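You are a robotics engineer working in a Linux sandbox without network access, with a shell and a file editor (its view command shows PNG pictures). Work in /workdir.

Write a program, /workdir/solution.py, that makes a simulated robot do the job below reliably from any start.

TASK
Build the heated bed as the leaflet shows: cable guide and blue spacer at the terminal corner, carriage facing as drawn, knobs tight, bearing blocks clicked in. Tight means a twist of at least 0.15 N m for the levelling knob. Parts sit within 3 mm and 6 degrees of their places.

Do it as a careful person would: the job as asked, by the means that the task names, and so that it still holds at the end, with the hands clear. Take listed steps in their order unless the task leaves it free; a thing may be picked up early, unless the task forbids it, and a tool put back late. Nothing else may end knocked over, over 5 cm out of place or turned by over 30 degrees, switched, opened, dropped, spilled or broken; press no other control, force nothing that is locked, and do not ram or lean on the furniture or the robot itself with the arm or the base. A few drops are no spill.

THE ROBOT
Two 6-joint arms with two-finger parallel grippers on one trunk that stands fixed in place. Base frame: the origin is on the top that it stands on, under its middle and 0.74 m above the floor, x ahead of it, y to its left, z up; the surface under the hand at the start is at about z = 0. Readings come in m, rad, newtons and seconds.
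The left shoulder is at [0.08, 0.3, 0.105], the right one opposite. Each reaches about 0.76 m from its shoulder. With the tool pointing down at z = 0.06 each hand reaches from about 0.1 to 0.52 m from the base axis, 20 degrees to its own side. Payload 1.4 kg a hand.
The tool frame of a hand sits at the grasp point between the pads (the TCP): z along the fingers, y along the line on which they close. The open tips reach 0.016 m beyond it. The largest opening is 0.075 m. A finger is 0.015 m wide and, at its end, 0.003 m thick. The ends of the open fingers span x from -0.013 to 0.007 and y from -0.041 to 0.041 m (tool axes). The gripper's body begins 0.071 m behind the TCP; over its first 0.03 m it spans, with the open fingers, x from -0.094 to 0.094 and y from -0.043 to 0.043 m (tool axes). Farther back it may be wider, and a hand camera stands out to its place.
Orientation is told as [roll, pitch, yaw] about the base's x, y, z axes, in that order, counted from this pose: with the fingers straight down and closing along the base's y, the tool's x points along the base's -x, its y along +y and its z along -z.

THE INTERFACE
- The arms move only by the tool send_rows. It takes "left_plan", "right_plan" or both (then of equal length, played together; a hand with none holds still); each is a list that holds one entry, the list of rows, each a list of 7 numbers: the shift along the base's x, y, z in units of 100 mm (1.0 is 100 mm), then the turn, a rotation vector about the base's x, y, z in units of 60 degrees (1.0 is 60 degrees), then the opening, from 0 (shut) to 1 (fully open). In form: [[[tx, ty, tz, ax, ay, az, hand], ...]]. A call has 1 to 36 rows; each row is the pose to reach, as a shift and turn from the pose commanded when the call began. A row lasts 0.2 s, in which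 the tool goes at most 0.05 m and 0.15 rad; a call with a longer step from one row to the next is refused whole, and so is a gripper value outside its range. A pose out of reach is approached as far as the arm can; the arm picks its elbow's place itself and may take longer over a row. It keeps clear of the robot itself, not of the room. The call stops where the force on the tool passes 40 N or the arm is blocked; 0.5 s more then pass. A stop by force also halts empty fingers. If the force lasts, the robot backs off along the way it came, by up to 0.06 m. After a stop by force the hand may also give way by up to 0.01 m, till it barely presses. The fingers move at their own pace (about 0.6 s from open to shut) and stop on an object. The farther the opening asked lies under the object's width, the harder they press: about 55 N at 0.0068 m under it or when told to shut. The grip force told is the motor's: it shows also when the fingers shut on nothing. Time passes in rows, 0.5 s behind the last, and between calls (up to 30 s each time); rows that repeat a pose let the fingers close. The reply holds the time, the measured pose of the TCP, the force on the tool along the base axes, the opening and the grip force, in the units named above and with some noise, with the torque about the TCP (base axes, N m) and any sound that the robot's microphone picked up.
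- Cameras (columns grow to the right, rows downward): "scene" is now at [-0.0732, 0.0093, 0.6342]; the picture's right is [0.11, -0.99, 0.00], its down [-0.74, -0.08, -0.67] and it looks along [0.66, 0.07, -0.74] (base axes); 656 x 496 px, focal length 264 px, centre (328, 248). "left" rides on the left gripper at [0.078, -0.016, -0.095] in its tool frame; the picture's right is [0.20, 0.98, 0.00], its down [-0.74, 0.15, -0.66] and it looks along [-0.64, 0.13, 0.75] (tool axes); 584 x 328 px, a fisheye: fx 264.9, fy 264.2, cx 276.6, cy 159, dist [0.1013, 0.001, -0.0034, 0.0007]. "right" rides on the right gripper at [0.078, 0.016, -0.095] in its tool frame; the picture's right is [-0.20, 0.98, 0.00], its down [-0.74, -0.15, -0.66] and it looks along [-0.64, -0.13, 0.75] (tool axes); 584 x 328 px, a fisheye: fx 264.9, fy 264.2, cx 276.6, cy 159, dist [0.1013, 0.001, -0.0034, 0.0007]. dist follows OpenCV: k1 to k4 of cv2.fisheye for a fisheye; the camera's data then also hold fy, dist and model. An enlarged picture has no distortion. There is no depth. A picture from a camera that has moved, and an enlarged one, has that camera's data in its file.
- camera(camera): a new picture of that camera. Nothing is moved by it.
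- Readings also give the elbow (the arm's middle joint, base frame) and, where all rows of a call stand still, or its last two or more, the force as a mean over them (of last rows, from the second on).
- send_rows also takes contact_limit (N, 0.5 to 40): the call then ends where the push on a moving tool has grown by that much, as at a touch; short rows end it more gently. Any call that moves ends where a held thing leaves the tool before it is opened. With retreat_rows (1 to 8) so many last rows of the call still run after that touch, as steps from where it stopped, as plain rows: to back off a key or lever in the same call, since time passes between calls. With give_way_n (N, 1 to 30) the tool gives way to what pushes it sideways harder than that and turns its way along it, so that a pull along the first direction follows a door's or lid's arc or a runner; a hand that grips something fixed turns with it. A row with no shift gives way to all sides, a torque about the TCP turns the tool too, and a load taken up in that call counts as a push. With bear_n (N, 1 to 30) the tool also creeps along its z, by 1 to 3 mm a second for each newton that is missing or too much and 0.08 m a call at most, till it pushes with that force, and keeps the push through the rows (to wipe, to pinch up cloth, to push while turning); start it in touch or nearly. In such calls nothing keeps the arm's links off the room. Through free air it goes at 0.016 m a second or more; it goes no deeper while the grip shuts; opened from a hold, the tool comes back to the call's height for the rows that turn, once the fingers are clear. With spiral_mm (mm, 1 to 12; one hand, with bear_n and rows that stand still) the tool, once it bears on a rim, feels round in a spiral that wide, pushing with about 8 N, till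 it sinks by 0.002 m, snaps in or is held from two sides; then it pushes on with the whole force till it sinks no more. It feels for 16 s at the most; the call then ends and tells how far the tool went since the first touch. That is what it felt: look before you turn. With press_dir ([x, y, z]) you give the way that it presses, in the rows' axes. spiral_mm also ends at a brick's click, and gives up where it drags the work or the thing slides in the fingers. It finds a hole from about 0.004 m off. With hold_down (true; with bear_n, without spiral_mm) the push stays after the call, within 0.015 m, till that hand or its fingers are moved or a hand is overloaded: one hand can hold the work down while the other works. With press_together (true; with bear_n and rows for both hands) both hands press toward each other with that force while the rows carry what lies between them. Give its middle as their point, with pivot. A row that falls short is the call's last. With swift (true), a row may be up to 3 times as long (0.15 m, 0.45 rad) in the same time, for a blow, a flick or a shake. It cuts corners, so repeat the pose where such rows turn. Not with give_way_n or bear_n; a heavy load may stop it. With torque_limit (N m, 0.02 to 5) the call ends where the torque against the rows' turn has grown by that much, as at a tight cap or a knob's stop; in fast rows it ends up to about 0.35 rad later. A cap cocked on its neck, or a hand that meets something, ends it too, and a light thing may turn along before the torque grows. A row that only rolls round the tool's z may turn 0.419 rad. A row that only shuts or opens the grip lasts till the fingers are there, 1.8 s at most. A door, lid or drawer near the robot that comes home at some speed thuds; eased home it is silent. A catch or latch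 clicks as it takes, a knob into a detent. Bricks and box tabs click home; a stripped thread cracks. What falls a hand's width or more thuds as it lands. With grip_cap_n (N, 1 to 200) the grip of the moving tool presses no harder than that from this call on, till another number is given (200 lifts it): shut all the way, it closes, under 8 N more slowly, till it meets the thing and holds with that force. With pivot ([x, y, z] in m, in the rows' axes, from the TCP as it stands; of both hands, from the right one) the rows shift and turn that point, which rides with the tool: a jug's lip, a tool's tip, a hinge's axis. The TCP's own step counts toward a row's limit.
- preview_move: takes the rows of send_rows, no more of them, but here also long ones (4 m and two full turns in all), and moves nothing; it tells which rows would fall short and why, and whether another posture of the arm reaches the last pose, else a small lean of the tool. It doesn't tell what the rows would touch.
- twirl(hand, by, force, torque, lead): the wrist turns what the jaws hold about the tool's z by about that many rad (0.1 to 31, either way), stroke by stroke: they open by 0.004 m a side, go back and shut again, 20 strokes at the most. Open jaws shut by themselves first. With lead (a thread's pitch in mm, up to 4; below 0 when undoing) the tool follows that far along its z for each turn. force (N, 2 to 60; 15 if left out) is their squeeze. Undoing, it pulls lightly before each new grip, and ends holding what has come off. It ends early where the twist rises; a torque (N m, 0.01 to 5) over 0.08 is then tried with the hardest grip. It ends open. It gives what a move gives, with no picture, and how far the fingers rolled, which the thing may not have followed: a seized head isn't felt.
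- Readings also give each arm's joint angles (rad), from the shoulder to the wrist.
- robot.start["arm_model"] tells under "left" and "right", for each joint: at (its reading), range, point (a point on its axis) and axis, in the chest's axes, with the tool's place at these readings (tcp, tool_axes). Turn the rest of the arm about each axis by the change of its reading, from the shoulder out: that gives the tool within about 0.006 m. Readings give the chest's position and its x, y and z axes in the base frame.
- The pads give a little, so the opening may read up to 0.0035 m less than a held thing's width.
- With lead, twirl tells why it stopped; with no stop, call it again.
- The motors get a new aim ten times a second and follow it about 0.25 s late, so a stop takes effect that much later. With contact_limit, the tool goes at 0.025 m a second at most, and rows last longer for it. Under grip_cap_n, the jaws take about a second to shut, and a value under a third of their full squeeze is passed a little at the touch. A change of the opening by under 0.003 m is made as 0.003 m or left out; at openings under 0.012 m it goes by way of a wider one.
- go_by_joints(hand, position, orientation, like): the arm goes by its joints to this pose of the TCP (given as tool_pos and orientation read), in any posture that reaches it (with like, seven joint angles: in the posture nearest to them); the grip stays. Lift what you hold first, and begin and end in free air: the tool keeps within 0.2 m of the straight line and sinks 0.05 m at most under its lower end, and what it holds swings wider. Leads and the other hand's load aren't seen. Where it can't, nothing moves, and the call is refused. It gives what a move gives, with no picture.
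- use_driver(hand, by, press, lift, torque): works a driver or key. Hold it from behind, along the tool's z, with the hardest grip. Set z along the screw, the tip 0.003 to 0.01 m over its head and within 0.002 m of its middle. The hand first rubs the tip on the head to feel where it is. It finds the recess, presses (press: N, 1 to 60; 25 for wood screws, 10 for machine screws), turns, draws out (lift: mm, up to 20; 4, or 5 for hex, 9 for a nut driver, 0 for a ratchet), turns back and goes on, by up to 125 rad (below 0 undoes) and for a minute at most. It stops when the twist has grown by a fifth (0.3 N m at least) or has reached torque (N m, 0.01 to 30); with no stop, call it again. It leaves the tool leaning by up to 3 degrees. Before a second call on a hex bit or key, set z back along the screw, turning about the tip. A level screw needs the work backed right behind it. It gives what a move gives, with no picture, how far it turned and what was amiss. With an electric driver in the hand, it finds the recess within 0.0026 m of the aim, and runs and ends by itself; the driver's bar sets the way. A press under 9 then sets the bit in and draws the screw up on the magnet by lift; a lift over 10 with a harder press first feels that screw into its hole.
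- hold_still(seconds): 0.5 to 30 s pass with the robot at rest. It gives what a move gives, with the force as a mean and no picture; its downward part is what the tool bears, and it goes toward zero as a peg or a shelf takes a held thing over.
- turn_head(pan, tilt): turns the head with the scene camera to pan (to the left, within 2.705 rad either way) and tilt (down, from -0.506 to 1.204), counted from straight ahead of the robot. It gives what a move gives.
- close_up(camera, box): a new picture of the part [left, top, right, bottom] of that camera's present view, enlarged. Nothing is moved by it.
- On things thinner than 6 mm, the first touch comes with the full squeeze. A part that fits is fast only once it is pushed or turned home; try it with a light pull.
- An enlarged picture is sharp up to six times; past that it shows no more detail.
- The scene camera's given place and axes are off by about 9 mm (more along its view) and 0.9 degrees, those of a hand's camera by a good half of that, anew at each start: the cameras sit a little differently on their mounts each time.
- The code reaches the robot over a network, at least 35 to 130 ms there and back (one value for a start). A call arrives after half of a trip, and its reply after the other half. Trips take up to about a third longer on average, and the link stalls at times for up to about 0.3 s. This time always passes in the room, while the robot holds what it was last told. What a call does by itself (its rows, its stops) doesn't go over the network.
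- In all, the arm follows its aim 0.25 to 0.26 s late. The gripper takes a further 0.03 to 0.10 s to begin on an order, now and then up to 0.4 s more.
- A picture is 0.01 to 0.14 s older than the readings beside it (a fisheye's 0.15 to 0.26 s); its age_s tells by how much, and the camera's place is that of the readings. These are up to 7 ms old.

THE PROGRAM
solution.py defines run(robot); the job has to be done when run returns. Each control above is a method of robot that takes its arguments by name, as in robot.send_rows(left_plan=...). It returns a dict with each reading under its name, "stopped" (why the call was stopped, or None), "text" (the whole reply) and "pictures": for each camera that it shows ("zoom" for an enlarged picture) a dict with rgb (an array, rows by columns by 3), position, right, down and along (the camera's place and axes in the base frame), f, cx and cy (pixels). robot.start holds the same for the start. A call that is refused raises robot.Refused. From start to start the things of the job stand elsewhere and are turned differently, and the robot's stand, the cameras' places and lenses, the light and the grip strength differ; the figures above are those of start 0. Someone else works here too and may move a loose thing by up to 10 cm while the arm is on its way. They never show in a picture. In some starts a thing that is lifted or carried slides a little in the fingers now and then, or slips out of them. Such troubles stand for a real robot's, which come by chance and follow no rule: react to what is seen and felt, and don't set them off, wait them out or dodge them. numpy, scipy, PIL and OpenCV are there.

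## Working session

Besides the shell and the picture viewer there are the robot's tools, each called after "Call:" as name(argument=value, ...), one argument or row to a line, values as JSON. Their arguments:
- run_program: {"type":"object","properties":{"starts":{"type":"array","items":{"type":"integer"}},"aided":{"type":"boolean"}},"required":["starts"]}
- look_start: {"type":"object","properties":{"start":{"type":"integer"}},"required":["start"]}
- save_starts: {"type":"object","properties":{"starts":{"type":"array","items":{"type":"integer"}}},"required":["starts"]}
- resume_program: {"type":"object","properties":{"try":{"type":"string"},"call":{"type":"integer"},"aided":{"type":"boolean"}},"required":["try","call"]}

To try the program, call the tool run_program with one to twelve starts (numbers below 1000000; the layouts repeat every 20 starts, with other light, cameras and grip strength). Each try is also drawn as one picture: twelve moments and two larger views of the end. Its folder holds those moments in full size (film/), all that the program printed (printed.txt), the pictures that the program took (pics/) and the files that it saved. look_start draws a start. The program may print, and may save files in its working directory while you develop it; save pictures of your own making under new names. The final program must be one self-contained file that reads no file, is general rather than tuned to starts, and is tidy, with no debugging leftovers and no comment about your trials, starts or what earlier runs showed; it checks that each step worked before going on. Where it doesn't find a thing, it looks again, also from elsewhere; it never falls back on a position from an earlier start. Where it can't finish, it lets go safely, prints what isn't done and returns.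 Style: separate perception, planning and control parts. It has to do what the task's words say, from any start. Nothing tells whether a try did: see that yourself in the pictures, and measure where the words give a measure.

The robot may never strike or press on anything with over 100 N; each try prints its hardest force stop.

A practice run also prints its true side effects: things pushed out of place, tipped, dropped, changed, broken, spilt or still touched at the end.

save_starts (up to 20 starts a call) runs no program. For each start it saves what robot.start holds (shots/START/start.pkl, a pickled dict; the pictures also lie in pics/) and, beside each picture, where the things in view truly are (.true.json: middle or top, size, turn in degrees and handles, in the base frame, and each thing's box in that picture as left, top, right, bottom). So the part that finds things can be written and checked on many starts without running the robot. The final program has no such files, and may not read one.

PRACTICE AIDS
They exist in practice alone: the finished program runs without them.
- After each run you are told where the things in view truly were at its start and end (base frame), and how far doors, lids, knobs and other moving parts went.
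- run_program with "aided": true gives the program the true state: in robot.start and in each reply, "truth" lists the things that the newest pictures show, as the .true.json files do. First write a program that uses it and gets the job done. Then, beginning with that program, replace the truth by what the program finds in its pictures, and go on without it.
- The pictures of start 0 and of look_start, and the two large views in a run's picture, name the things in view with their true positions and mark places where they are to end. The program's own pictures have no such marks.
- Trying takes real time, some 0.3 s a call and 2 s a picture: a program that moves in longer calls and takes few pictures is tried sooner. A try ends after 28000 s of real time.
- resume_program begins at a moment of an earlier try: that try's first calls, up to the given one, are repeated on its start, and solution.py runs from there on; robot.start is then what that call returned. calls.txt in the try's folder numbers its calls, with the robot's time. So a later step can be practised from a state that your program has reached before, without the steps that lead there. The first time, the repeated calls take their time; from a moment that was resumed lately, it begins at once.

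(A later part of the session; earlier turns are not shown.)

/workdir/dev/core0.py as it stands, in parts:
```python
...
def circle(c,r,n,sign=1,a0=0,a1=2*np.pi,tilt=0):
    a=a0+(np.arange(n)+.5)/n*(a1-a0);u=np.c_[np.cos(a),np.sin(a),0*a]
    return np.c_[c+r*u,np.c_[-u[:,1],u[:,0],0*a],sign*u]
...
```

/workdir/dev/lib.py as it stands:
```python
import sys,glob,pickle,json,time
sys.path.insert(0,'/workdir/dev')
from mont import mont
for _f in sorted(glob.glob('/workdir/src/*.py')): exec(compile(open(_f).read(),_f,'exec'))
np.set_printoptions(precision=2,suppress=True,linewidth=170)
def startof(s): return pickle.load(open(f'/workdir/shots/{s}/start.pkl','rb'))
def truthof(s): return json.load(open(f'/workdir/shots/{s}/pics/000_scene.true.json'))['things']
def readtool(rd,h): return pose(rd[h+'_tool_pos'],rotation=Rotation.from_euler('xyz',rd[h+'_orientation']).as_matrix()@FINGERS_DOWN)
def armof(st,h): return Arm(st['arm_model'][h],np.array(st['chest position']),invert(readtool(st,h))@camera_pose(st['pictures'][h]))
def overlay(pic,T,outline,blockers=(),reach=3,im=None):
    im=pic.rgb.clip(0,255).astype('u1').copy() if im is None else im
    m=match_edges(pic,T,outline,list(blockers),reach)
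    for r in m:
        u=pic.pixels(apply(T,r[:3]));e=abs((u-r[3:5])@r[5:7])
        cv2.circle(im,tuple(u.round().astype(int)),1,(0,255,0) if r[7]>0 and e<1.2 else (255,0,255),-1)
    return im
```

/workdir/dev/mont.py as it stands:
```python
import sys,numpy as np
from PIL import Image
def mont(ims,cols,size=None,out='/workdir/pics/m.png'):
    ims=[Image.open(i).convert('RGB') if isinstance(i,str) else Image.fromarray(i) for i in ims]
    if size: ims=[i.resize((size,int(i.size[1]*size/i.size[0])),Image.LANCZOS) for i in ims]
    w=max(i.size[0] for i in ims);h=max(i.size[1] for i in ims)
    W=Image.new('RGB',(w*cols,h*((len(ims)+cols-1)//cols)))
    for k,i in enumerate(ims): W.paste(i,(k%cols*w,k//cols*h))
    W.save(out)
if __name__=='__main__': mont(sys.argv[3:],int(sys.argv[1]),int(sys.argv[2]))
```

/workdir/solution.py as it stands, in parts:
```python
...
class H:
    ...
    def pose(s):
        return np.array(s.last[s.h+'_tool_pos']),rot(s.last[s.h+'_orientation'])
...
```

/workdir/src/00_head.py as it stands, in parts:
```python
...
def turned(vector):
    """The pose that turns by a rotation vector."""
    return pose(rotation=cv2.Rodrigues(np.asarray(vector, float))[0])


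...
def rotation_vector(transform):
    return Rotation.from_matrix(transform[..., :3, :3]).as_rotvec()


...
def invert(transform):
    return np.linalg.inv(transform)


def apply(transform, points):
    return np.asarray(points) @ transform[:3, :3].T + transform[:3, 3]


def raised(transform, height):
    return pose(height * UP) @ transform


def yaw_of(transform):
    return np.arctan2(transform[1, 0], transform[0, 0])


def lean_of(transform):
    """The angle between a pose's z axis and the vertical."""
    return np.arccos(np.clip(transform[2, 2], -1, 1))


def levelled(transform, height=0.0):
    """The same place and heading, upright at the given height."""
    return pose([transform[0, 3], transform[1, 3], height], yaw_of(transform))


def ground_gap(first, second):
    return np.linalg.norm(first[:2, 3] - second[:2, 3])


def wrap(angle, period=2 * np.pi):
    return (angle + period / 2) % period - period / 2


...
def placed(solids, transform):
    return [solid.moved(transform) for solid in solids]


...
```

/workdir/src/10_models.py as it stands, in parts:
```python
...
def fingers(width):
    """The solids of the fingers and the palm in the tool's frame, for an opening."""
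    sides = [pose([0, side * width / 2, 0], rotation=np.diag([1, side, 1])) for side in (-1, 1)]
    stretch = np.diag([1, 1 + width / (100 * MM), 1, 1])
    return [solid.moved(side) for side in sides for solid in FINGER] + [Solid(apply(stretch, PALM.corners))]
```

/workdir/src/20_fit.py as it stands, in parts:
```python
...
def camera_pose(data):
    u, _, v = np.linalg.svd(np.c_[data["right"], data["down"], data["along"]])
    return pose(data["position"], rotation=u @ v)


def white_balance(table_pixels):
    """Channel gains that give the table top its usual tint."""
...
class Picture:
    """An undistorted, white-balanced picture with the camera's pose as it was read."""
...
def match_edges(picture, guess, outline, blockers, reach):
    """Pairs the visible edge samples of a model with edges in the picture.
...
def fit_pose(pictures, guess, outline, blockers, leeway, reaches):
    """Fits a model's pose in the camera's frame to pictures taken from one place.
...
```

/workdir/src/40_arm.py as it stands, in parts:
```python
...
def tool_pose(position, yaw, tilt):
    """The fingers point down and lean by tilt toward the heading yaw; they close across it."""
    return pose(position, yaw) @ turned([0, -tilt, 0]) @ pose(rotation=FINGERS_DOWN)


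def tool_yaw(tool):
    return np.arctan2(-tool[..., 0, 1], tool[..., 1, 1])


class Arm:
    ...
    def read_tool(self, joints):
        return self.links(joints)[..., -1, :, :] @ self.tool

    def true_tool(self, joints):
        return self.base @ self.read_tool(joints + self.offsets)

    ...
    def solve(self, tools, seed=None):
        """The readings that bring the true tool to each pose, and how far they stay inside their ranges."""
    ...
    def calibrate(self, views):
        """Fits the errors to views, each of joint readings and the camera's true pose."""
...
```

```bash
cd /workdir && cat > src/60_hand.py <<'EOF'


# ----------------------------------------------------------------------------
# Control
# ----------------------------------------------------------------------------

FULL_OPENING = 75 * MM
ROW_SHIFT, ROW_TURN, MOST_ROWS = 40 * MM, 0.135, 36
WIDE_VIEW = [70, 0, 490, 260]


def read_pose(reading, side):
    rotation = Rotation.from_euler("xyz", reading[side + "_orientation"]).as_matrix()
    return pose(reading[side + "_tool_pos"], rotation=rotation @ FINGERS_DOWN)


def difference(goal, start):
    """The shift and the turn about the base's axes that lead from one pose to another."""
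    return np.r_[goal[:3, 3] - start[:3, 3], rotation_vector(goal @ invert(start))]


def advanced(start, change):
    return pose(start[:3, 3] + change[:3], rotation=turned(change[3:])[:3, :3] @ start[:3, :3])


class Hand:
    """One arm with its gripper and camera, commanded in calibrated coordinates."""

    def __init__(self, robot, side):
        self.robot, self.side = robot, side
        self.lens = {key: value for key, value in robot.start["pictures"][side].items() if key != "rgb"}
        mount = invert(read_pose(robot.start, side)) @ camera_pose(self.lens)
        self.arm = Arm(robot.start["arm_model"][side], np.array(robot.start["chest position"]), mount)
        self.gains = white_balance(robot.start["pictures"][side]["rgb"][:120, 150:420])
        self.opening = FULL_OPENING
        self.note(robot.start)

    def note(self, reply):
        """Takes in the readings of a reply."""
        self.reply = reply
        self.width = reply[self.side + "_gripper_width"]
        self.force = np.array(reply[self.side + "_contact_force"])
        self.joints = np.array(reply[self.side + "_joint angles"])[JOINTS]
        self.sharpen(read_pose(reply, self.side))
        return reply

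    def sharpen(self, read_tool):
        """Refines the rounded joint readings by the tool's read pose."""
        tool = self.tool @ invert(self.arm.read_tool(self.joints)) @ read_tool
        self.joints = self.arm.solve(tool, self.joints)[0][0]

    @property
    def tool(self):
        return self.arm.true_tool(self.joints)

    @property
    def camera(self):
        return self.tool @ self.arm.mount

    def own_solids(self):
        """The fingers in the camera's frame."""
        return placed(fingers(self.width), invert(self.arm.mount))

    def picture(self, points=None):
        """The wide view, or a close-up of points given in the camera's frame."""
        view = WIDE_VIEW if points is None else fisheye_box(self.lens, points)
        picture = Picture(self.robot.close_up(camera=self.side, box=view)["pictures"]["zoom"], self.gains)
        self.sharpen(picture.read_pose @ invert(self.arm.read_mount))
        return picture

    def send(self, changes, **options):
        """Sends rows, each a shift and turn of the read pose from where it is commanded now."""
        rows = [[*map(float, np.r_[change[:3] / 0.1, change[3:] / (60 * DEG)]), float(self.opening / FULL_OPENING)]
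                for change in changes]
        reply = self.note(self.robot.send_rows(**{self.side + "_plan": [rows]}, **options))
        trace(self, changes, options)  #dbg
        return reply["stopped"]

    def follow(self, path, hold=0, pace=1.0, **options):
        """Moves along rows of joint angles; returns why it was stopped, if it was."""
        joints, poses = self.joints, [self.arm.read_tool(self.joints)]
        for target in path:
            shares = np.linspace(0, 1, 9)[:, None]
            probe = self.arm.read_tool(joints + shares * (target - joints))
            steps = np.array([difference(b, a) for a, b in zip(probe, probe[1:])])
            longest = np.maximum(np.linalg.norm(steps[:, :3], axis=1) / ROW_SHIFT,
                                 np.linalg.norm(steps[:, 3:], axis=1) / ROW_TURN).max()
            count = max(1, int(np.ceil(8 * longest / pace)))
            poses += list(self.arm.read_tool(joints + np.arange(1, count + 1)[:, None] / count * (target - joints)))
            joints = target
        poses += poses[-1:] * hold
        for first in range(0, len(poses) - 1, MOST_ROWS):
            stopped = self.send([difference(p, poses[first]) for p in poses[first + 1:first + 1 + MOST_ROWS]],
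                                **options)
            if stopped:
                return stopped
        return None

    def shift(self, change, **options):
        """Moves the command by a shift and turn of the true tool."""
        return self.follow(self.arm.solve(advanced(self.tool, change), self.joints)[0], **options)

    def settle(self, goal, tolerance, angle=0.5 * DEG, calls=8):
        """Works off the joints' friction till the tool rests at the goal; returns whether it does."""
        for _ in range(calls):
            miss = difference(goal, self.tool)
            if np.linalg.norm(miss[:3] * [1, 1, 0.4]) < tolerance and np.linalg.norm(miss[3:]) < angle:
                return True
            self.shift(0.65 * miss)
        return False

    def grip(self, opening, **options):
        """Sets the fingers' opening and waits for them."""
        self.opening = float(np.clip(opening, 0, FULL_OPENING))
        return self.send([np.zeros(6)], **options)
EOF
cat >> src/20_fit.py <<'EOF'


def fisheye_box(lens, points):
    """The square part of a hand camera's picture that holds the points of its frame."""
    aside = np.linalg.norm(points[:, :2], axis=1) + 1e-9
    angle = np.arctan2(aside, points[:, 2])
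    bent = angle * (1 + sum(k * angle ** (2 * n + 2) for n, k in enumerate(lens["dist"])))
    pixels = points[:, :2] * (bent / aside)[:, None] * [lens["f"], lens["fy"]] + [lens["cx"], lens["cy"]]
    half = np.clip(np.ptp(pixels, axis=0).max() / 2 + 12, 45, 160)
    middle = np.clip((pixels.min(0) + pixels.max(0)) / 2, half, np.array([584, 328]) - half)
    return [int(round(value)) for value in np.r_[middle - half, middle + half]]
EOF
cat > dev/dbg.py <<'EOF'


import pickle, time, traceback
from PIL import Image
np.set_printoptions(precision=2, suppress=True, linewidth=200)
_LOG = open("log.txt", "a")
_T0 = time.time()
_N = [0, 0]


def log(*a):
    print(*[("%.2f" % x if isinstance(x, (float, np.floating)) else x) for x in a], file=_LOG, flush=True)


def pstr(T):
    return "[%.1f %.1f %.1f | %.1f %.1f]" % (*(T[:3, 3] / MM), yaw_of(T) / DEG, lean_of(T) / DEG)


def trace(hand, changes, options):
    r = hand.reply
    T = hand.tool
    log("   .%d t%.1f %s n%d d%s at%s y%.1f F%s w%.1f/%.0f" % (_N[1], r["time"], hand.side[0], len(changes), changes[-1][:3] / MM, T[:3, 3] / MM, tool_yaw(T) / DEG, hand.force, hand.width / MM, r[hand.side + "_finger_force"]),
        options or "", r["stopped"] or "", {k: v for k, v in r.items() if "sound" in k} or "")


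def shot(name, pic, *fits):
    im = pic.rgb.clip(0, 255).astype("u1").copy()
    for T, outline, blockers in fits:
        for r in match_edges(pic, T, outline, list(blockers), 3):
            u = pic.pixels(apply(T, r[:3]))
            cv2.circle(im, tuple(int(v) for v in u.round()), 1, (0, 255, 0) if r[7] > 0 and abs((u - r[3:5]) @ r[5:7]) < 1.2 else (255, 0, 255), -1)
    _N[0] += 1
    Image.fromarray(im).save("d%03d_%s.jpg" % (_N[0], name.replace(" ", "_")), quality=90)
    return "d%03d" % _N[0]


class Counted:
    def __init__(s, robot):
        s._r = robot
        s.start = robot.start
        s.Refused = robot.Refused

    def __getattr__(s, k):
        f = getattr(s._r, k)

        def g(**kw):
            r = f(**kw)
            _N[1] += 1
            return r
        return g
EOF
cat > dev/build.py <<'EOF'
"""build.py [extra.py ...]: dev build (with debug); build.py final: stripped"""
import sys,glob,re,os
os.chdir('/workdir')
files=sorted(glob.glob('src/*.py'))
if sys.argv[1:]==['final']:
    s=''.join(open(f).read() for f in files)
    s=''.join(l for l in s.splitlines(True) if '#dbg' not in l)
else:
    s=''.join(open(f).read() for f in files+['dev/dbg.py']+sys.argv[1:])
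compile(s,'solution.py','exec');open('solution.py','w').write(s);print(len(s.splitlines()),'lines')
EOF
cat > dev/x0.py <<'EOF'


# ---- experiment helpers
def truth(robot, name):
    return [pose([*t["centre"][:2], 0], t["yaw"] * DEG) for t in robot.start["truth"] if t["name"] == name] if isinstance(robot.start["truth"], list) else [pose([*t["centre"][:2], 0], t["yaw"] * DEG) for t in robot.start["truth"]["things"] if t["name"] == name]


def azim(h, p):
    d = p[:3] - h.arm.foot
    return np.arctan2(d[1], d[0])


def go(h, goal, via=None, **kw):
    path = []
    if via:
        a, b = h.tool.copy(), goal.copy()
        a[2, 3] = max(a[2, 3], via); b[2, 3] = max(b[2, 3], via)
        path = [h.arm.solve(a, h.joints)[0][0], h.arm.solve(b)[0][0]]
    q, room = h.arm.solve(goal)
    if room[0] < 0.02: log("ROOM", room, q)
    return h.follow(path + [q[0]], **kw)


def park(h):
    sg = 1 if h.side == "left" else -1
    go(h, tool_pose(h.arm.foot + [.22 * np.cos(70 * DEG), sg * .22 * np.sin(70 * DEG), .16], sg * 70 * DEG, 10 * DEG), via=.1)


def calib(h, B):
    views = []
    az = azim(h, B[:3, 3])
    r0 = ground_gap(B, pose(h.arm.foot))
    for da, dr, z, yaw, tilt in ((0, -.04, .13, 0, 15), (.25, -.08, .08, -65, 5), (-.25, -.08, .08, 65, 5), (0, .02, .08, 20, 28), (0, -.13, .12, -25, -5), (.1, -.03, .07, -90, 0)):
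        r = min(r0 + dr, .44 + dr)
        goal = tool_pose(h.arm.foot + [r * np.cos(az + da), r * np.sin(az + da), z], az + yaw * DEG, tilt * DEG)
        go(h, goal, hold=1)
        pic = h.picture()
        f = fit_pose([pic], invert(h.camera) @ B, BED.outline, h.own_solids(), [.02] * 3 + [.06] * 3, (50, 35, 20, 10, 6, 4, 3, 2))
        if f.support > .7:
            views.append((h.joints, B @ invert(f.pose)))
            res = h.arm.calibrate(views)
        log("cal", shot("cal", pic, (f.pose, BED.outline, h.own_solids())), f.support, f.count, res)
    log("errors", h.arm.errors[:6] / DEG, h.arm.errors[6:9] / MM, h.arm.errors[12:15] / MM)


def grasp_pose(point, yaw, tilt):
    return tool_pose(point, yaw, tilt) @ pose([-0.5 * MM, 0, -FINGER_TIP])


def see(h, shape, guess, leeway, reaches, extra=(), pics=None, name=None):
    g = invert(h.camera) @ guess
    pics = pics or [h.picture(apply(g, shape.hull.corners * 1.3))]
    bl = h.own_solids() + placed(extra, invert(h.camera))
    f = fit_pose(pics, g, shape.outline, bl, leeway, reaches)
    T = h.camera @ f.pose
    log("see", shape.name, [shot(name or shape.name, p, (f.pose, shape.outline, bl)) for p in pics], pstr(guess), "->", pstr(T), f.support, f.count, np.sqrt(np.diag(f.spread))[:3] / MM)
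    return T


def pick(h, shape, P, at, yawrel, tilt, width, cap=25):
    yaw = (yaw_of(P) + yawrel) if shape.period > 1 else azim(h, P[:3, 3]) + yawrel
    h.opening = min(width + 24 * MM, FULL_OPENING)
    go(h, raised(grasp_pose(apply(P, at), yaw, tilt), .04), via=.1, hold=1)
    P = see(h, shape, P, [.006, .006, .001, .005, .005, .1 if shape.period else .001], (30, 16, 8, 5, 3), pics=[h.picture()])
    P = see(h, shape, levelled(P), [.002, .002, .001, .005, .005, .1 if shape.period else .001], (16, 8, 5, 3))
    yaw = (yaw_of(P) + yawrel) if shape.period > 1 else azim(h, P[:3, 3]) + yawrel
    G = grasp_pose(apply(P, at), yaw, tilt)
    go(h, raised(G, .012))
    h.settle(raised(G, .010), 1.5 * MM, 1 * DEG, 3)
    go(h, raised(G, .002))
    h.settle(G, .7 * MM, 1 * DEG, 4)
    P = see(h, shape, P, [.002, .002, .001, .005, .005, .05 if shape.period else .001], (16, 8, 5, 3), name="before")
    log("rel before", pstr(invert(h.tool) @ P))
    h.grip(0, grip_cap_n=cap)
    h.send([np.zeros(6)] * 2)
    rel = invert(h.tool) @ P
    go(h, raised(G, .05), hold=1)
    P = see(h, shape, h.tool @ rel, [.002, .002, .001, .02, .02, .05 if shape.period else .001], (16, 8, 5, 3), name="held")
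    rel = invert(h.tool) @ P
    log("rel held", pstr(rel))
    return rel


def lower(h, goal, depth, step, give=4 * MM, gain=.6):
    z0, sent = h.tool[2, 3], 0.0
    while h.tool[2, 3] > goal[2, 3] - depth:
        miss = gain * difference(goal, h.tool)
        miss[2] = -step
        sent += step
        h.shift(miss)
        lag = sent - (z0 - h.tool[2, 3])
        log("      miss", difference(goal, h.tool)[:3] / MM, difference(goal, h.tool)[3:] / DEG, "lag %.1f" % (lag / MM))
        if lag > give:
            return False
    return True


def above(h, shape, rel, B, seat, entry, yaw=None, extra=(), gap=.012):
    """bring the held part over its seat; returns bed, rel, tool goal at entry"""
    def target(B, rel):
        S = raised(B @ seat, entry)
        if yaw is not None:
            S = pose(S[:3, 3], rotation=B[:3, :3] @ pose(yaw=-yaw_of(B))[:3, :3])
            S = S @ pose(yaw=wrap(azim(h, S[:3, 3]) + yaw - tool_yaw(S @ invert(rel))))
        return S @ invert(rel)
    go(h, raised(target(B, rel), gap + .015), via=.09)
    go(h, raised(target(B, rel), gap))
    h.settle(raised(target(B, rel), gap), 2 * MM, 1 * DEG, 2)
    h.send([np.zeros(6)])
    P = h.tool @ rel
    near = apply(invert(h.camera), apply(B @ seat, np.array([(x, y, 0) for x in (-.035, .035) for y in (-.035, .035)])))
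    pics = [h.picture(), h.picture(np.vstack([near, apply(invert(h.camera) @ P, shape.hull.corners)]))]
    P = see(h, shape, h.tool @ rel, [.001, .001, .001, .01, .01, .02 if shape.period else .001], (8, 5, 3), pics=pics[1:] if shape is not CARRIAGE else pics, name="held")
    rel = invert(h.tool) @ P
    log("rel held", pstr(rel))
    B = see(h, BED, B, [.005, .005, .002, .01, .01, .02], (20, 10, 6, 4, 3), placed(shape.solids, P) + list(extra), pics=pics[:1])
    B = see(h, BED, B, [.002, .002, .002, .01, .01, .02], (5, 3, 2), placed(shape.solids, P) + list(extra), pics=pics)
    return B, rel, target(B, rel)
EOF
cat > dev/x1.py <<'EOF'


def run(robot):
    robot = Counted(robot)
    r, l = Hand(robot, "right"), Hand(robot, "left")
    B = truth(robot, "heated bed")[0]
    park(l)
    calib(r, B)
    P = truth(robot, "tall spacer")[1]
    rel = pick(r, TALL_SPACER, P, np.array([0, 0, .007]), 0, 12 * DEG, .016)
    B, rel, goal = above(r, TALL_SPACER, rel, B, pose(STUDS[2] + BED_TOP * UP), .030, yaw=0.0)
    lower(r, raised(goal, .003), 0, .002)
    r.settle(raised(goal, .002), .3 * MM)
    log("entering")
    lower(r, goal, .04, .002, give=.008)
    log(r.reply["text"])
    shot("down", r.picture())
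    r.grip(.026)
    go(r, raised(r.tool, .06), hold=1)
    shot("end", r.picture())
    log("real", time.time() - _T0)
EOF
python3 dev/build.py dev/x0.py dev/x1.py
```

```text
981 lines
```

Call:
run_program(
  starts=[0],
  aided=true,
)

```text
start 0: the program ran to its end; ended at 52 s after 51 calls; force stops 0; side effects: none; picture: runs/011_start0/film.png
truly, at the start (base frame, m): heated bed middle [0.337, 0.079, 0.017], turned -98.0 degrees; cable guide middle [0.261, -0.076, 0.009], turned -102.0 degrees; short spacer middle [0.184, -0.162, 0.007], turned -26.0 degrees; tall spacer middle [0.236, -0.205, 0.009], turned 34.0 degrees; tall spacer middle [0.212, -0.121, 0.009], turned -67.0 degrees; tall spacer middle [0.301, -0.198, 0.009], turned 10.0 degrees; bed carriage middle [0.301, 0.373, 0.014], turned 91.0 degrees; levelling knob middle [0.306, -0.289, 0.007], turned -72.0 degrees; levelling knob middle [0.456, -0.113, 0.007], turned -100.0 degrees; levelling knob middle [0.389, -0.098, 0.007], turned -151.0 degrees; levelling knob middle [0.384, -0.204, 0.007], turned 29.0 degrees; bearing block middle [0.496, -0.182, 0.013], turned 165.0 degrees; bearing block middle [0.563, -0.173, 0.013], turned 79.0 degrees; bearing block middle [0.61, -0.293, 0.013], turned 43.0 degrees; leaflet middle [0.619, 0.09, 0.133], turned -90.0 degrees
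truly, at the end (base frame, m): heated bed middle [0.337, 0.079, 0.017], turned -98.0 degrees; cable guide middle [0.261, -0.076, 0.009], turned -102.0 degrees; short spacer middle [0.184, -0.162, 0.007], turned -26.0 degrees; tall spacer middle [0.236, -0.205, 0.009], turned 34.0 degrees; tall spacer middle [0.241, 0.007, 0.013], turned -61.0 degrees; tall spacer middle [0.301, -0.198, 0.009], turned 10.0 degrees; bed carriage middle [0.301, 0.373, 0.014], turned 91.0 degrees; levelling knob middle [0.306, -0.289, 0.007], turned -72.0 degrees; levelling knob middle [0.456, -0.113, 0.007], turned -100.0 degrees; levelling knob middle [0.389, -0.098, 0.007], turned -151.0 degrees; levelling knob middle [0.384, -0.204, 0.007], turned 29.0 degrees; bearing block middle [0.496, -0.182, 0.013], turned 165.0 degrees; bearing block middle [0.563, -0.173, 0.013], turned 79.0 degrees; bearing block middle [0.61, -0.293, 0.013], turned 43.0 degrees; leaflet middle [0.619, 0.09, 0.133], turned -90.0 degrees
```

```bash
cd /workdir/runs/011_start0 && cut -c1-220 log.txt; python3 ../../dev/mont.py 3 440 d007* d008* d009* d010* d011* d013* d014* d015* d016*
```

```text
   .1 t3.2 l n13 d[-263.36  212.43   34.6 ] at[135.6 507.5 159.4] y70.1 F[0.6 1.6 1.9] w75.0/0   
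   .2 t6.0 r n11 d[-101.33  318.31    5.3 ] at[293.1  21.1 127.3] y54.1 F[ 0.8 -0.4 -0.5] w75.0/0   
cal d001 0.95 499 [0.09]
   .4 t8.8 r n10 d[-86.93   3.62 -46.71] at[199.98  39.34  89.27] y-11.3 F[0.  0.2 1.2] w75.0/0   
cal d002 1.00 200 [0.87 1.02]
   .6 t13.2 r n18 d[ 133.98 -108.66  -12.25] at[332.9  -73.65  71.53] y118.5 F[3.3 3.4 0.9] w75.0/0   
cal d003 0.94 306 [1.07 1.33 2.05]
   .8 t15.6 r n8 d[ -0.2  142.64   5.79] at[332.53  66.37  84.64] y73.5 F[-1.3 -2.6 -0.4] w75.0/0   
cal d004 0.99 600 [1.37 1.21 2.07 0.92]
ROOM [-0.01] [[0.82 0.44 1.31 1.55 1.51 0.27]]
   .10 t18.2 r n9 d[ -89.84 -115.57   52.34] at[241.95 -39.97 113.58] y29.6 F[ 1.7  1.8 -0.3] w75.0/0   
cal d005 1.00 169 [1.23 2.9  1.46 2.25 8.54]
   .12 t21.1 r n10 d[ 21.98  91.43 -47.35] at[267.59  47.6   80.99] y-36.6 F[-1.7 -2.7 -0.6] w75.0/0   
cal d006 0.97 570 [ 1.35  1.65  1.84  1.51 11.29  1.1 ]
errors [ 0.21  0.06 -0.8  -3.13  0.94  2.69] [ -2.5    3.15 -10.33] [-18.28  -1.61 -13.32]
   .14 t24.9 r n15 d[ -56.33 -168.43  -18.05] at[ 210.85 -120.39   61.42] y49.3 F[0.2 1.8 1.3] w40.0/0   
see orange spacer ['d007'] [212.0 -121.0 0.0 | -67.0 0.0] -> [211.8 -121.7 -1.9 | -67.0 0.1] 1.00 39 [0.19 0.51 0.7 ]
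see orange spacer ['d008'] [211.8 -121.7 0.0 | -67.0 0.0] -> [211.7 -122.0 -1.6 | -67.0 0.5] 1.00 193 [0.02 0.06 0.09]
   .17 t25.9 r n1 d[ -1.36  -3.   -27.35] at[ 208.96 -123.01   35.38] y49.6 F[-0.8  1.4  3.1] w40.0/0   
   .18 t26.7 r n1 d[ 0.47 -0.66 -2.68] at[ 210.66 -123.89   32.69] y49.6 F[-0.3  0.2  2.3] w40.0/0   
   .19 t27.4 r n1 d[-1.03 -0.2  -9.36] at[ 209.91 -123.99   21.89] y49.5 F[0.5 0.7 2.8] w40.0/0   
see orange spacer ['d009'] [211.7 -122.0 -1.6 | -67.0 0.5] -> [211.9 -120.6 -2.3 | -67.0 0.9] 0.96 233 [0.02 0.05 0.05]
rel before [0.4 1.1 24.0 | -64.0 167.7]
   .21 t29.7 r n1 d[0. 0. 0.] at[ 208.5  -123.76   20.64] y49.7 F[1.6 1.  1. ] w13.3/26 {'grip_cap_n': 25}  
   .22 t30.7 r n2 d[0. 0. 0.] at[ 208.82 -124.     20.65] y49.6 F[ 0.1 -0.2  2.1] w13.2/25   
   .23 t31.9 r n3 d[ 2.12 -0.22 50.14] at[ 210.97 -125.08   63.14] y49.5 F[-0.4  0.5 -2. ] w13.2/25   
see orange spacer ['d010'] [214.0 -121.7 40.2 | -67.1 1.1] -> [213.8 -121.6 40.5 | -67.2 3.0] 0.58 67 [0.07 0.11 0.09]
rel held [-0.8 0.4 22.8 | -63.5 167.2]
   .25 t33.7 r n6 d[ 30.43 125.32  21.24] at[237.81   0.89  95.33] y59.4 F[ 0.1 -0.8  0.8] w13.2/25   
   .26 t34.5 r n1 d[ -0.65   1.11 -26.89] at[238.31   1.81  69.38] y59.4 F[ 0.2 -1.   1.8] w13.2/25   
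   .27 t35.3 r n1 d[0. 0. 0.] at[238.3    1.71  69.47] y59.4 F[ 0.9 -0.5  1.2] w13.2/25   
see orange spacer ['d011'] [241.3 5.9 47.1 | -57.2 0.3] -> [241.1 5.8 47.2 | -57.2 0.6] 0.61 33 [0.15 0.26 0.26]
rel held [-0.6 0.5 22.6 | -63.5 166.8]
see heated bed ['d012'] [337.0 79.0 0.0 | -98.0 0.0] -> [337.4 79.4 -1.1 | -98.0 0.4] 1.00 199 [0.21 0.26 0.62]
see heated bed ['d013', 'd014'] [337.4 79.4 -1.1 | -98.0 0.4] -> [336.9 79.0 -0.5 | -97.9 0.2] 0.99 678 [0.08 0.08 0.2 ]
   .30 t36.3 r n1 d[-0.21  0.5  -2.03] at[238.85   3.03  66.8 ] y59.5 F[1.7 2.6 2. ] w13.2/25   
      miss [-1.23 -0.98 -8.16] [-0.15 -0.07 -0.04] lag -0.4
   .31 t37.1 r n1 d[-0.76 -0.6  -1.98] at[237.87   2.48  64.64] y59.6 F[ 1.1 -0.1  1.4] w13.2/25   
      miss [-0.25 -0.43 -6.  ] [ 0.11 -0.08 -0.12] lag -0.5
   .32 t37.9 r n1 d[-0.19 -0.26 -2.02] at[237.14   2.91  62.37] y59.7 F[0.7 0.3 2.4] w13.2/25   
      miss [ 0.49 -0.85 -3.73] [ 0.11 -0.09 -0.23] lag -0.8
   .33 t38.7 r n1 d[ 0.23 -0.5  -2.03] at[237.53   3.27  60.89] y59.7 F[2.7 1.6 2.6] w13.2/25   
      miss [ 0.09 -1.22 -2.25] [-0.09  0.02 -0.24] lag -0.3
   .34 t39.5 r n1 d[-0.01 -0.72 -1.99] at[237.2    2.4   58.25] y59.7 F[0.5 0.3 1.7] w13.2/24   
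      miss [ 0.43 -0.34  0.39] [ 0.01 -0.03 -0.24] lag -0.9
   .35 t40.2 r n1 d[ 0.25 -0.22 -0.41] at[237.12   2.67  58.16] y59.3 F[0.3 0.2 2. ] w13.2/25   
   .36 t41.0 r n1 d[ 0.31 -0.39 -0.36] at[237.56   2.36  58.07] y59.3 F[-0.1  0.7  1.6] w13.2/25   
   .37 t41.8 r n1 d[ 0.04 -0.2  -0.29] at[237.78   2.69  55.66] y59.4 F[2.2 1.6 2.8] w13.3/25   
   .38 t43.1 r n1 d[-0.1  -0.4   1.31] at[237.98   2.58  55.53] y59.4 F[-0.1 -1.9 -0.9] w14.7/29   
   .39 t43.9 r n1 d[-0.22 -0.34  1.4 ] at[238.15   2.36  55.73] y59.3 F[-0.6  0.   0.1] w14.7/29   
   .40 t44.7 r n1 d[-0.33 -0.19  1.27] at[238.19   2.26  55.62] y59.4 F[-0.4 -1.4 -0.7] w14.7/29   
   .41 t45.4 r n1 d[-0.34 -0.14  1.33] at[238.4    1.97  55.42] y59.2 F[-0.5 -0.8 -0.7] w14.7/29   
   .42 t46.2 r n1 d[-0.46  0.05  1.46] at[237.57   1.96  55.98] y59.4 F[-0.5 -2.1 -0.9] w14.7/29   
entering
   .43 t47.0 r n1 d[-0.01  0.07 -2.  ] at[237.7    1.88  55.88] y59.4 F[-1.1 -0.9 -0.8] w14.7/29   
      miss [-0.07  0.17 -0.24] [0.05 0.07 0.07] lag 1.9
   .44 t47.7 r n1 d[-0.08  0.11 -1.99] at[237.88   1.76  55.88] y59.5 F[-0.1  0.   1.1] w14.7/29   
      miss [-0.26  0.3  -0.25] [ 0.11  0.04 -0.09] lag 3.9
   .45 t48.5 r n1 d[-0.19  0.18 -2.  ] at[237.66   1.98  55.68] y59.5 F[-1.1 -0.8  0.7] w14.7/29   
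      miss [-0.04  0.07 -0.05] [ 0.1   0.04 -0.1 ] lag 5.7
   .46 t49.3 r n1 d[-0.07  0.05 -2.  ] at[237.57   2.19  55.49] y59.5 F[0.2 1.6 1.7] w14.7/28   
      miss [ 0.05 -0.13  0.15] [ 0.1   0.04 -0.09] lag 7.5
   .47 t50.0 r n1 d[-0.02 -0.07 -2.01] at[238.39   1.96  55.42] y59.4 F[0.3 1.4 3.5] w14.7/29   
      miss [-0.77  0.1   0.21] [-0.05  0.12  0.02] lag 9.4
time: 50.0
left_tool_pos: [0.1345, 0.507, 0.159]
left_orientation: [0.005, -0.162, 1.223]
left_contact_force: [2.1, 1.4, 0.4]
left_ft_torque: [-0.02, 0.08, 0.05]
left_gripper_width: 0.075
left_finger_force: 0.0
left_joint angles: [-1.222, -0.171, 0.0, 1.831, 1.319, 1.576, 0.002]
left_elbow: [0.052, 0.277, 0.3651]
right_tool_pos: [0.2489, -0.0119, 0.0618]
right_orientation: [-0.021, -0.161, 1.089]
right_contact_force: [0.3, 1.4, 3.5]
right_ft_torque: [-0.09, 0.03, 0.0]
right_gripper_width: 0.0147
right_finger_force: 28.6
right_joint angles: [1.005, 0.314, 0.0, 1.696, 0.969, 1.578, -0.084]
right_elbow: [0.1139, -0.214, 0.3559]
right joints allow a turn about the tool's z of: [2.269, -1.92]
chest position: [-0.0, 0.0001, 0.1048]
chest axes: [[1.0, 0.0, 0.0], [0.0, 1.0, 0.0], [0.0, 0.0, 1.0]]
head pan, tilt: [0.106, 0.84]
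   .49 t51.1 r n1 d[0. 0. 0.] at[237.58   1.86  54.79] y59.5 F[1.4 0.7 1.1] w25.8/0   
   .50 t52.2 r n3 d[ 1.2  -0.12 59.92] at[237.64   0.82 101.37] y59.6 F[ 0.1 -1.8 -1.7] w25.8/0   
real 58.96
```

View /workdir/pics/m.png

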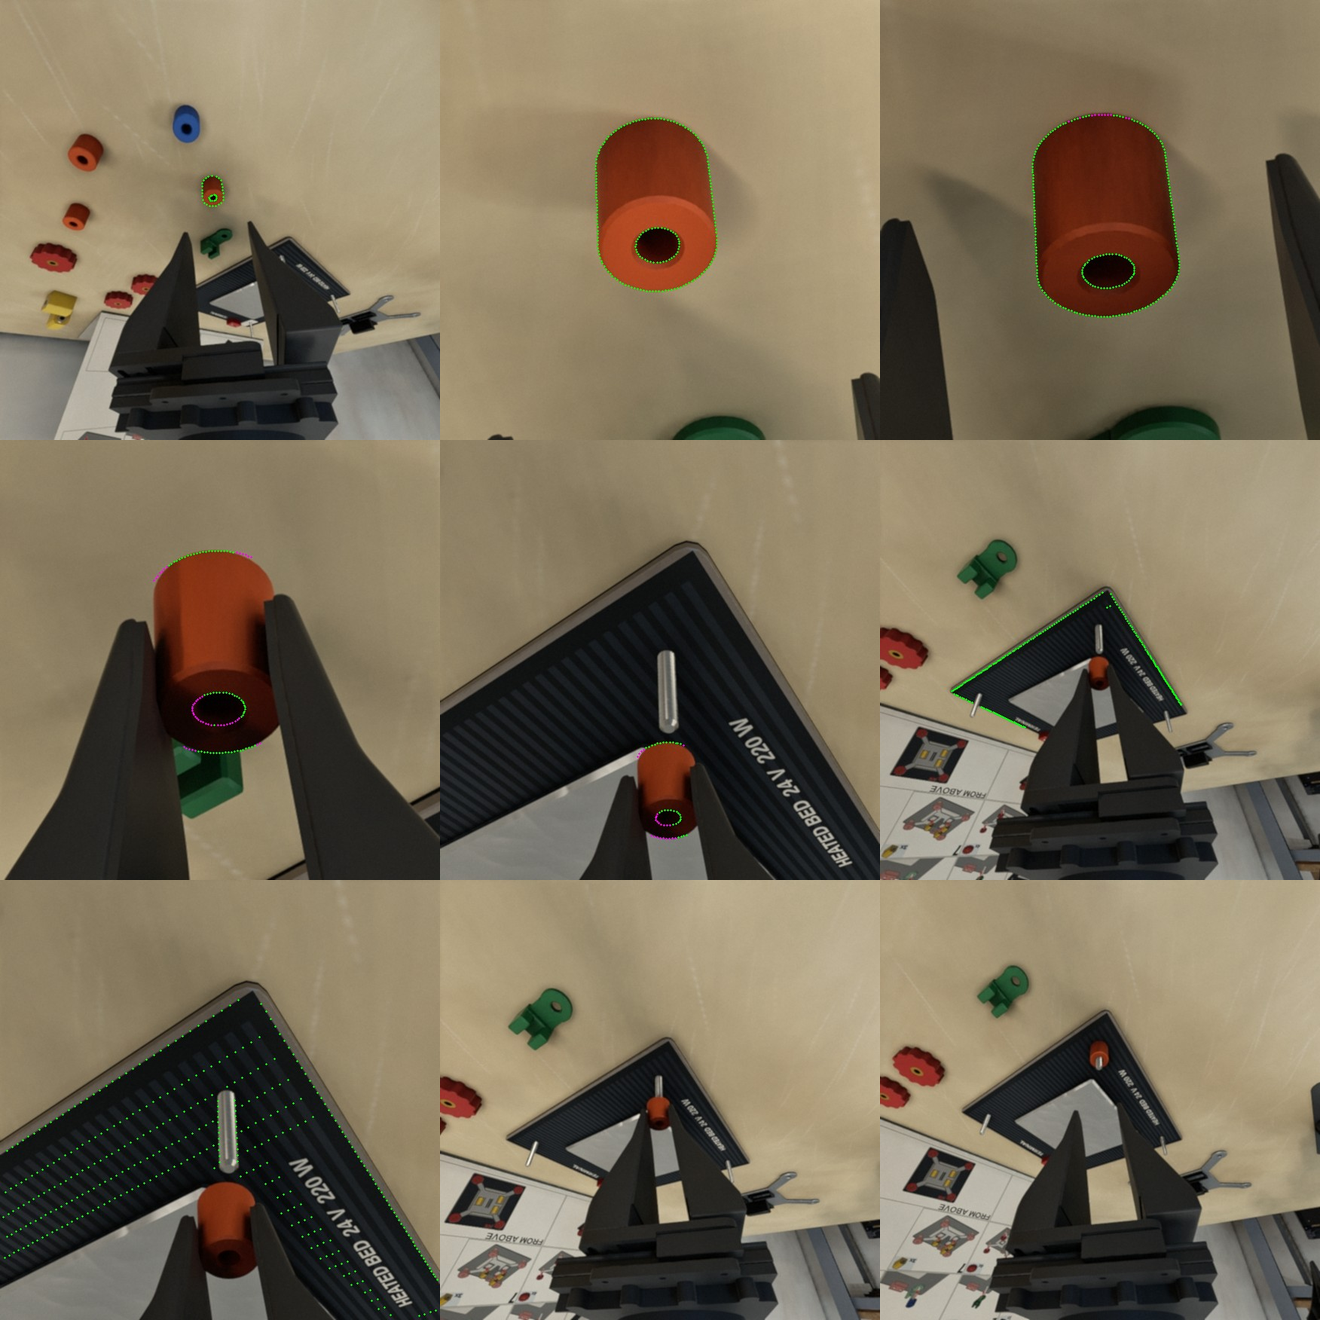

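```bash
cd /workdir/runs/011_start0 && python3 - <<'EOF'
from PIL import Image
import glob,sys
sys.path.insert(0,'/workdir/dev')
from mont import mont
import numpy as np
f=sorted(glob.glob('pics/*zoom.png'));print(f)
mont([np.array(Image.open(x).crop((230,210,350,370)).resize((600,800),Image.BICUBIC)) for x in (f[-4],f[-2])],2)
EOF
cat printed.txt
```

```text
['pics/004_zoom.png', 'pics/006_zoom.png', 'pics/009_zoom.png', 'pics/011_zoom.png', 'pics/013_zoom.png', 'pics/016_zoom.png', 'pics/019_zoom.png', 'pics/020_zoom.png', 'pics/024_zoom.png', 'pics/029_zoom.png', 'pics/033_zoom.png', 'pics/034_zoom.png', 'pics/056_zoom.png', 'pics/060_zoom.png']
```

View /workdir/pics/m.png

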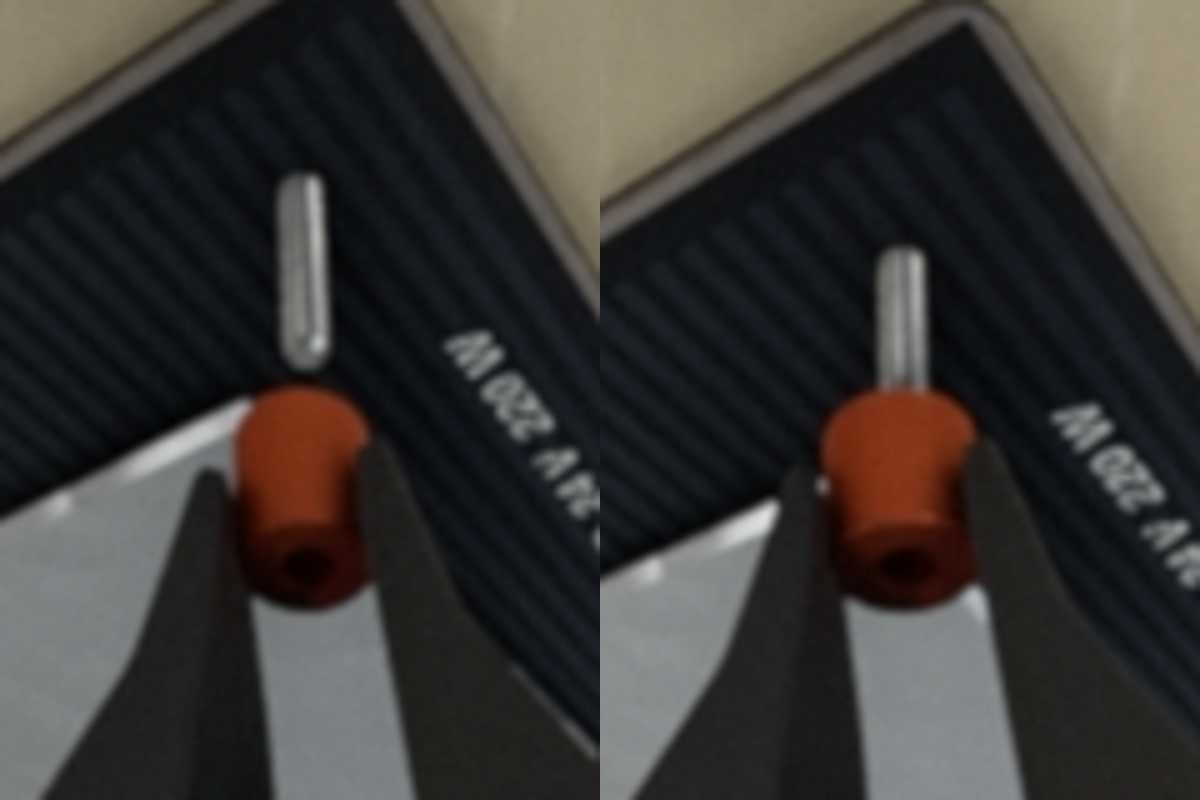

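```bash
cd /workdir
cat > dev/t13.py <<'EOF'
from lib import *
for s in range(20):
    T=truthof(s);out=[]
    bed=[t for t in T if t['name']=='heated bed'][0];lf=[t for t in T if t['name']=='leaflet']
    for t in T:
        if t['name'] in('heated bed','leaflet'): continue
        c=np.array(t['centre'][:2]);r=np.linalg.norm(c-[.06,-.3]);l=np.linalg.norm(c-[.06,.3]);m=np.linalg.norm(c)
        if (min(r,l)<.17 or m<.16 or min(r,l)>.54): out.append('%s(%.3f,%.3f r%.2f l%.2f)'%(t['name'].split()[-1],*c,r,l))
    print(s,len(T),*out)
EOF
python3 dev/t13.py; cat > dev/x2.py <<'EOF'


def run(robot):
    robot = Counted(robot)
    r, l = Hand(robot, "right"), Hand(robot, "left")
    park(l); park(r)
    robot.turn_head(pan=-1.0, tilt=1.2)
    p = robot.close_up(camera="scene", box=[200, 60, 560, 340]); pickle.dump(p["pictures"]["zoom"], open("base.pkl", "wb"))
    robot.turn_head(pan=0.0, tilt=1.2)
    p = robot.close_up(camera="scene", box=[200, 200, 460, 400]); pickle.dump(p["pictures"]["zoom"], open("mast.pkl", "wb"))
    go(r, tool_pose([.25, -.25, .1], 0, 0))
    def prev(h, goal):
        q, room = h.arm.solve(np.array([raised(goal, .06), goal]))
        if room.min() < 0: return "noik"
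        a = h.arm.read_tool(h.joints)
        rows = [[*map(float, difference(p, a) / np.repeat([.1, 60 * DEG], 3)), .5] for p in h.arm.read_tool(q)]
        return robot.preview_move(**{h.side + "_plan": [rows]})
    x = prev(r, tool_pose([.25, -.2, .02], 0, 0)); log({k: v for k, v in x.items()})
    for rad in (.07, .09, .11, .13, .16):
        for yaw, tilt in ((0, 0), (0, -20), (0, 20), (45, 0), (90, 0), (90, 20), (110, 0), (110, 15)):
            x = prev(r, tool_pose(r.arm.foot + [rad * np.cos(.7), rad * np.sin(.7), .02], .7 + yaw * DEG, tilt * DEG))
            log(rad, yaw, tilt, x if isinstance(x, str) else x["text"][:330].replace("\n", " "))
    for x0 in (.06, .08, .1, .12):
        for yaw, tilt in ((0, 0), (45, 0), (90, 0), (90, 20), (135, 10)):
            x = prev(r, tool_pose([x0, 0, .02], yaw * DEG, tilt * DEG))
            log("mast", x0, yaw, tilt, x if isinstance(x, str) else x["text"][:330].replace("\n", " "))
EOF
python3 dev/build.py dev/x0.py dev/x2.py
```

```text
0 15 block(0.610,-0.293 r0.55 l0.81)
1 15 spacer(0.171,-0.299 r0.11 l0.61)
2 15 spacer(0.116,-0.110 r0.20 l0.41)
3 15 spacer(0.151,-0.205 r0.13 l0.51) spacer(0.144,-0.162 r0.16 l0.47)
4 14
5 15 spacer(0.170,-0.185 r0.16 l0.50)
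6 15 spacer(0.053,-0.157 r0.14 l0.46)
7 14 spacer(0.166,-0.202 r0.14 l0.51) block(0.608,-0.283 r0.55 l0.80)
8 15 guide(0.054,-0.106 r0.19 l0.41) spacer(0.074,-0.433 r0.13 l0.73) spacer(0.138,-0.188 r0.14 l0.49)
9 15 spacer(0.184,-0.229 r0.14 l0.54) block(0.621,-0.143 r0.58 l0.71)
10 15 knob(0.216,-0.306 r0.16 l0.63) block(0.638,-0.231 r0.58 l0.78)
11 14 guide(0.179,-0.198 r0.16 l0.51) spacer(0.181,-0.289 r0.12 l0.60) block(0.634,-0.323 r0.57 l0.85)
12 15 spacer(0.144,-0.197 r0.13 l0.50) spacer(0.120,-0.069 r0.24 l0.37)
13 15
14 15 spacer(0.131,-0.265 r0.08 l0.57) spacer(0.113,-0.088 r0.22 l0.39) spacer(0.219,-0.284 r0.16 l0.61) block(0.617,-0.171 r0.57 l0.73)
15 15 spacer(0.156,-0.202 r0.14 l0.51)
16 15 spacer(0.204,-0.236 r0.16 l0.56)
17 15
18 15 block(0.619,-0.229 r0.56 l0.77)
19 15 guide(0.072,-0.052 r0.25 l0.35) spacer(0.167,-0.210 r0.14 l0.52)
986 lines
```

Call:
run_program(
  starts=[12],
  aided=true,
)

```text
start 12: the program ran to its end; ended at 19 s after 66 calls; force stops 0; side effects: none; picture: runs/012_start12/film.png
truly, at the start (base frame, m): heated bed middle [0.393, 0.185, 0.017], turned 23.0 degrees; cable guide middle [0.206, -0.037, 0.009], turned -127.0 degrees; short spacer middle [0.144, -0.197, 0.007], turned 107.0 degrees; tall spacer middle [0.12, -0.069, 0.009], turned 120.0 degrees; tall spacer middle [0.266, -0.009, 0.009], turned 60.0 degrees; tall spacer middle [0.438, -0.161, 0.009], turned -102.0 degrees; bed carriage middle [0.256, 0.502, 0.014], turned 165.0 degrees; levelling knob middle [0.333, -0.189, 0.007], turned -90.0 degrees; levelling knob middle [0.422, -0.039, 0.007], turned 69.0 degrees; levelling knob middle [0.33, -0.078, 0.007], turned -116.0 degrees; levelling knob middle [0.414, -0.232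, 0.007], turned -171.0 degrees; bearing block middle [0.509, -0.05, 0.013], turned 85.0 degrees; bearing block middle [0.52, -0.095, 0.013], turned -76.0 degrees; bearing block middle [0.515, -0.148, 0.013], turned -67.0 degrees; leaflet middle [0.654, 0.093, 0.133], turned -91.0 degrees
truly, at the end (base frame, m): heated bed middle [0.393, 0.185, 0.017], turned 23.0 degrees; cable guide middle [0.206, -0.037, 0.009], turned -127.0 degrees; short spacer middle [0.144, -0.197, 0.007], turned 107.0 degrees; tall spacer middle [0.12, -0.069, 0.009], turned 120.0 degrees; tall spacer middle [0.266, -0.009, 0.009], turned 60.0 degrees; tall spacer middle [0.438, -0.161, 0.009], turned -102.0 degrees; bed carriage middle [0.256, 0.502, 0.014], turned 165.0 degrees; levelling knob middle [0.333, -0.189, 0.007], turned -90.0 degrees; levelling knob middle [0.422, -0.039, 0.007], turned 69.0 degrees; levelling knob middle [0.33, -0.078, 0.007], turned -116.0 degrees; levelling knob middle [0.414, -0.232, 0.007], turned -171.0 degrees; bearing block middle [0.509, -0.05, 0.013], turned 85.0 degrees; bearing block middle [0.52, -0.095, 0.013], turned -76.0 degrees; bearing block middle [0.515, -0.148, 0.013], turned -67.0 degrees
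```

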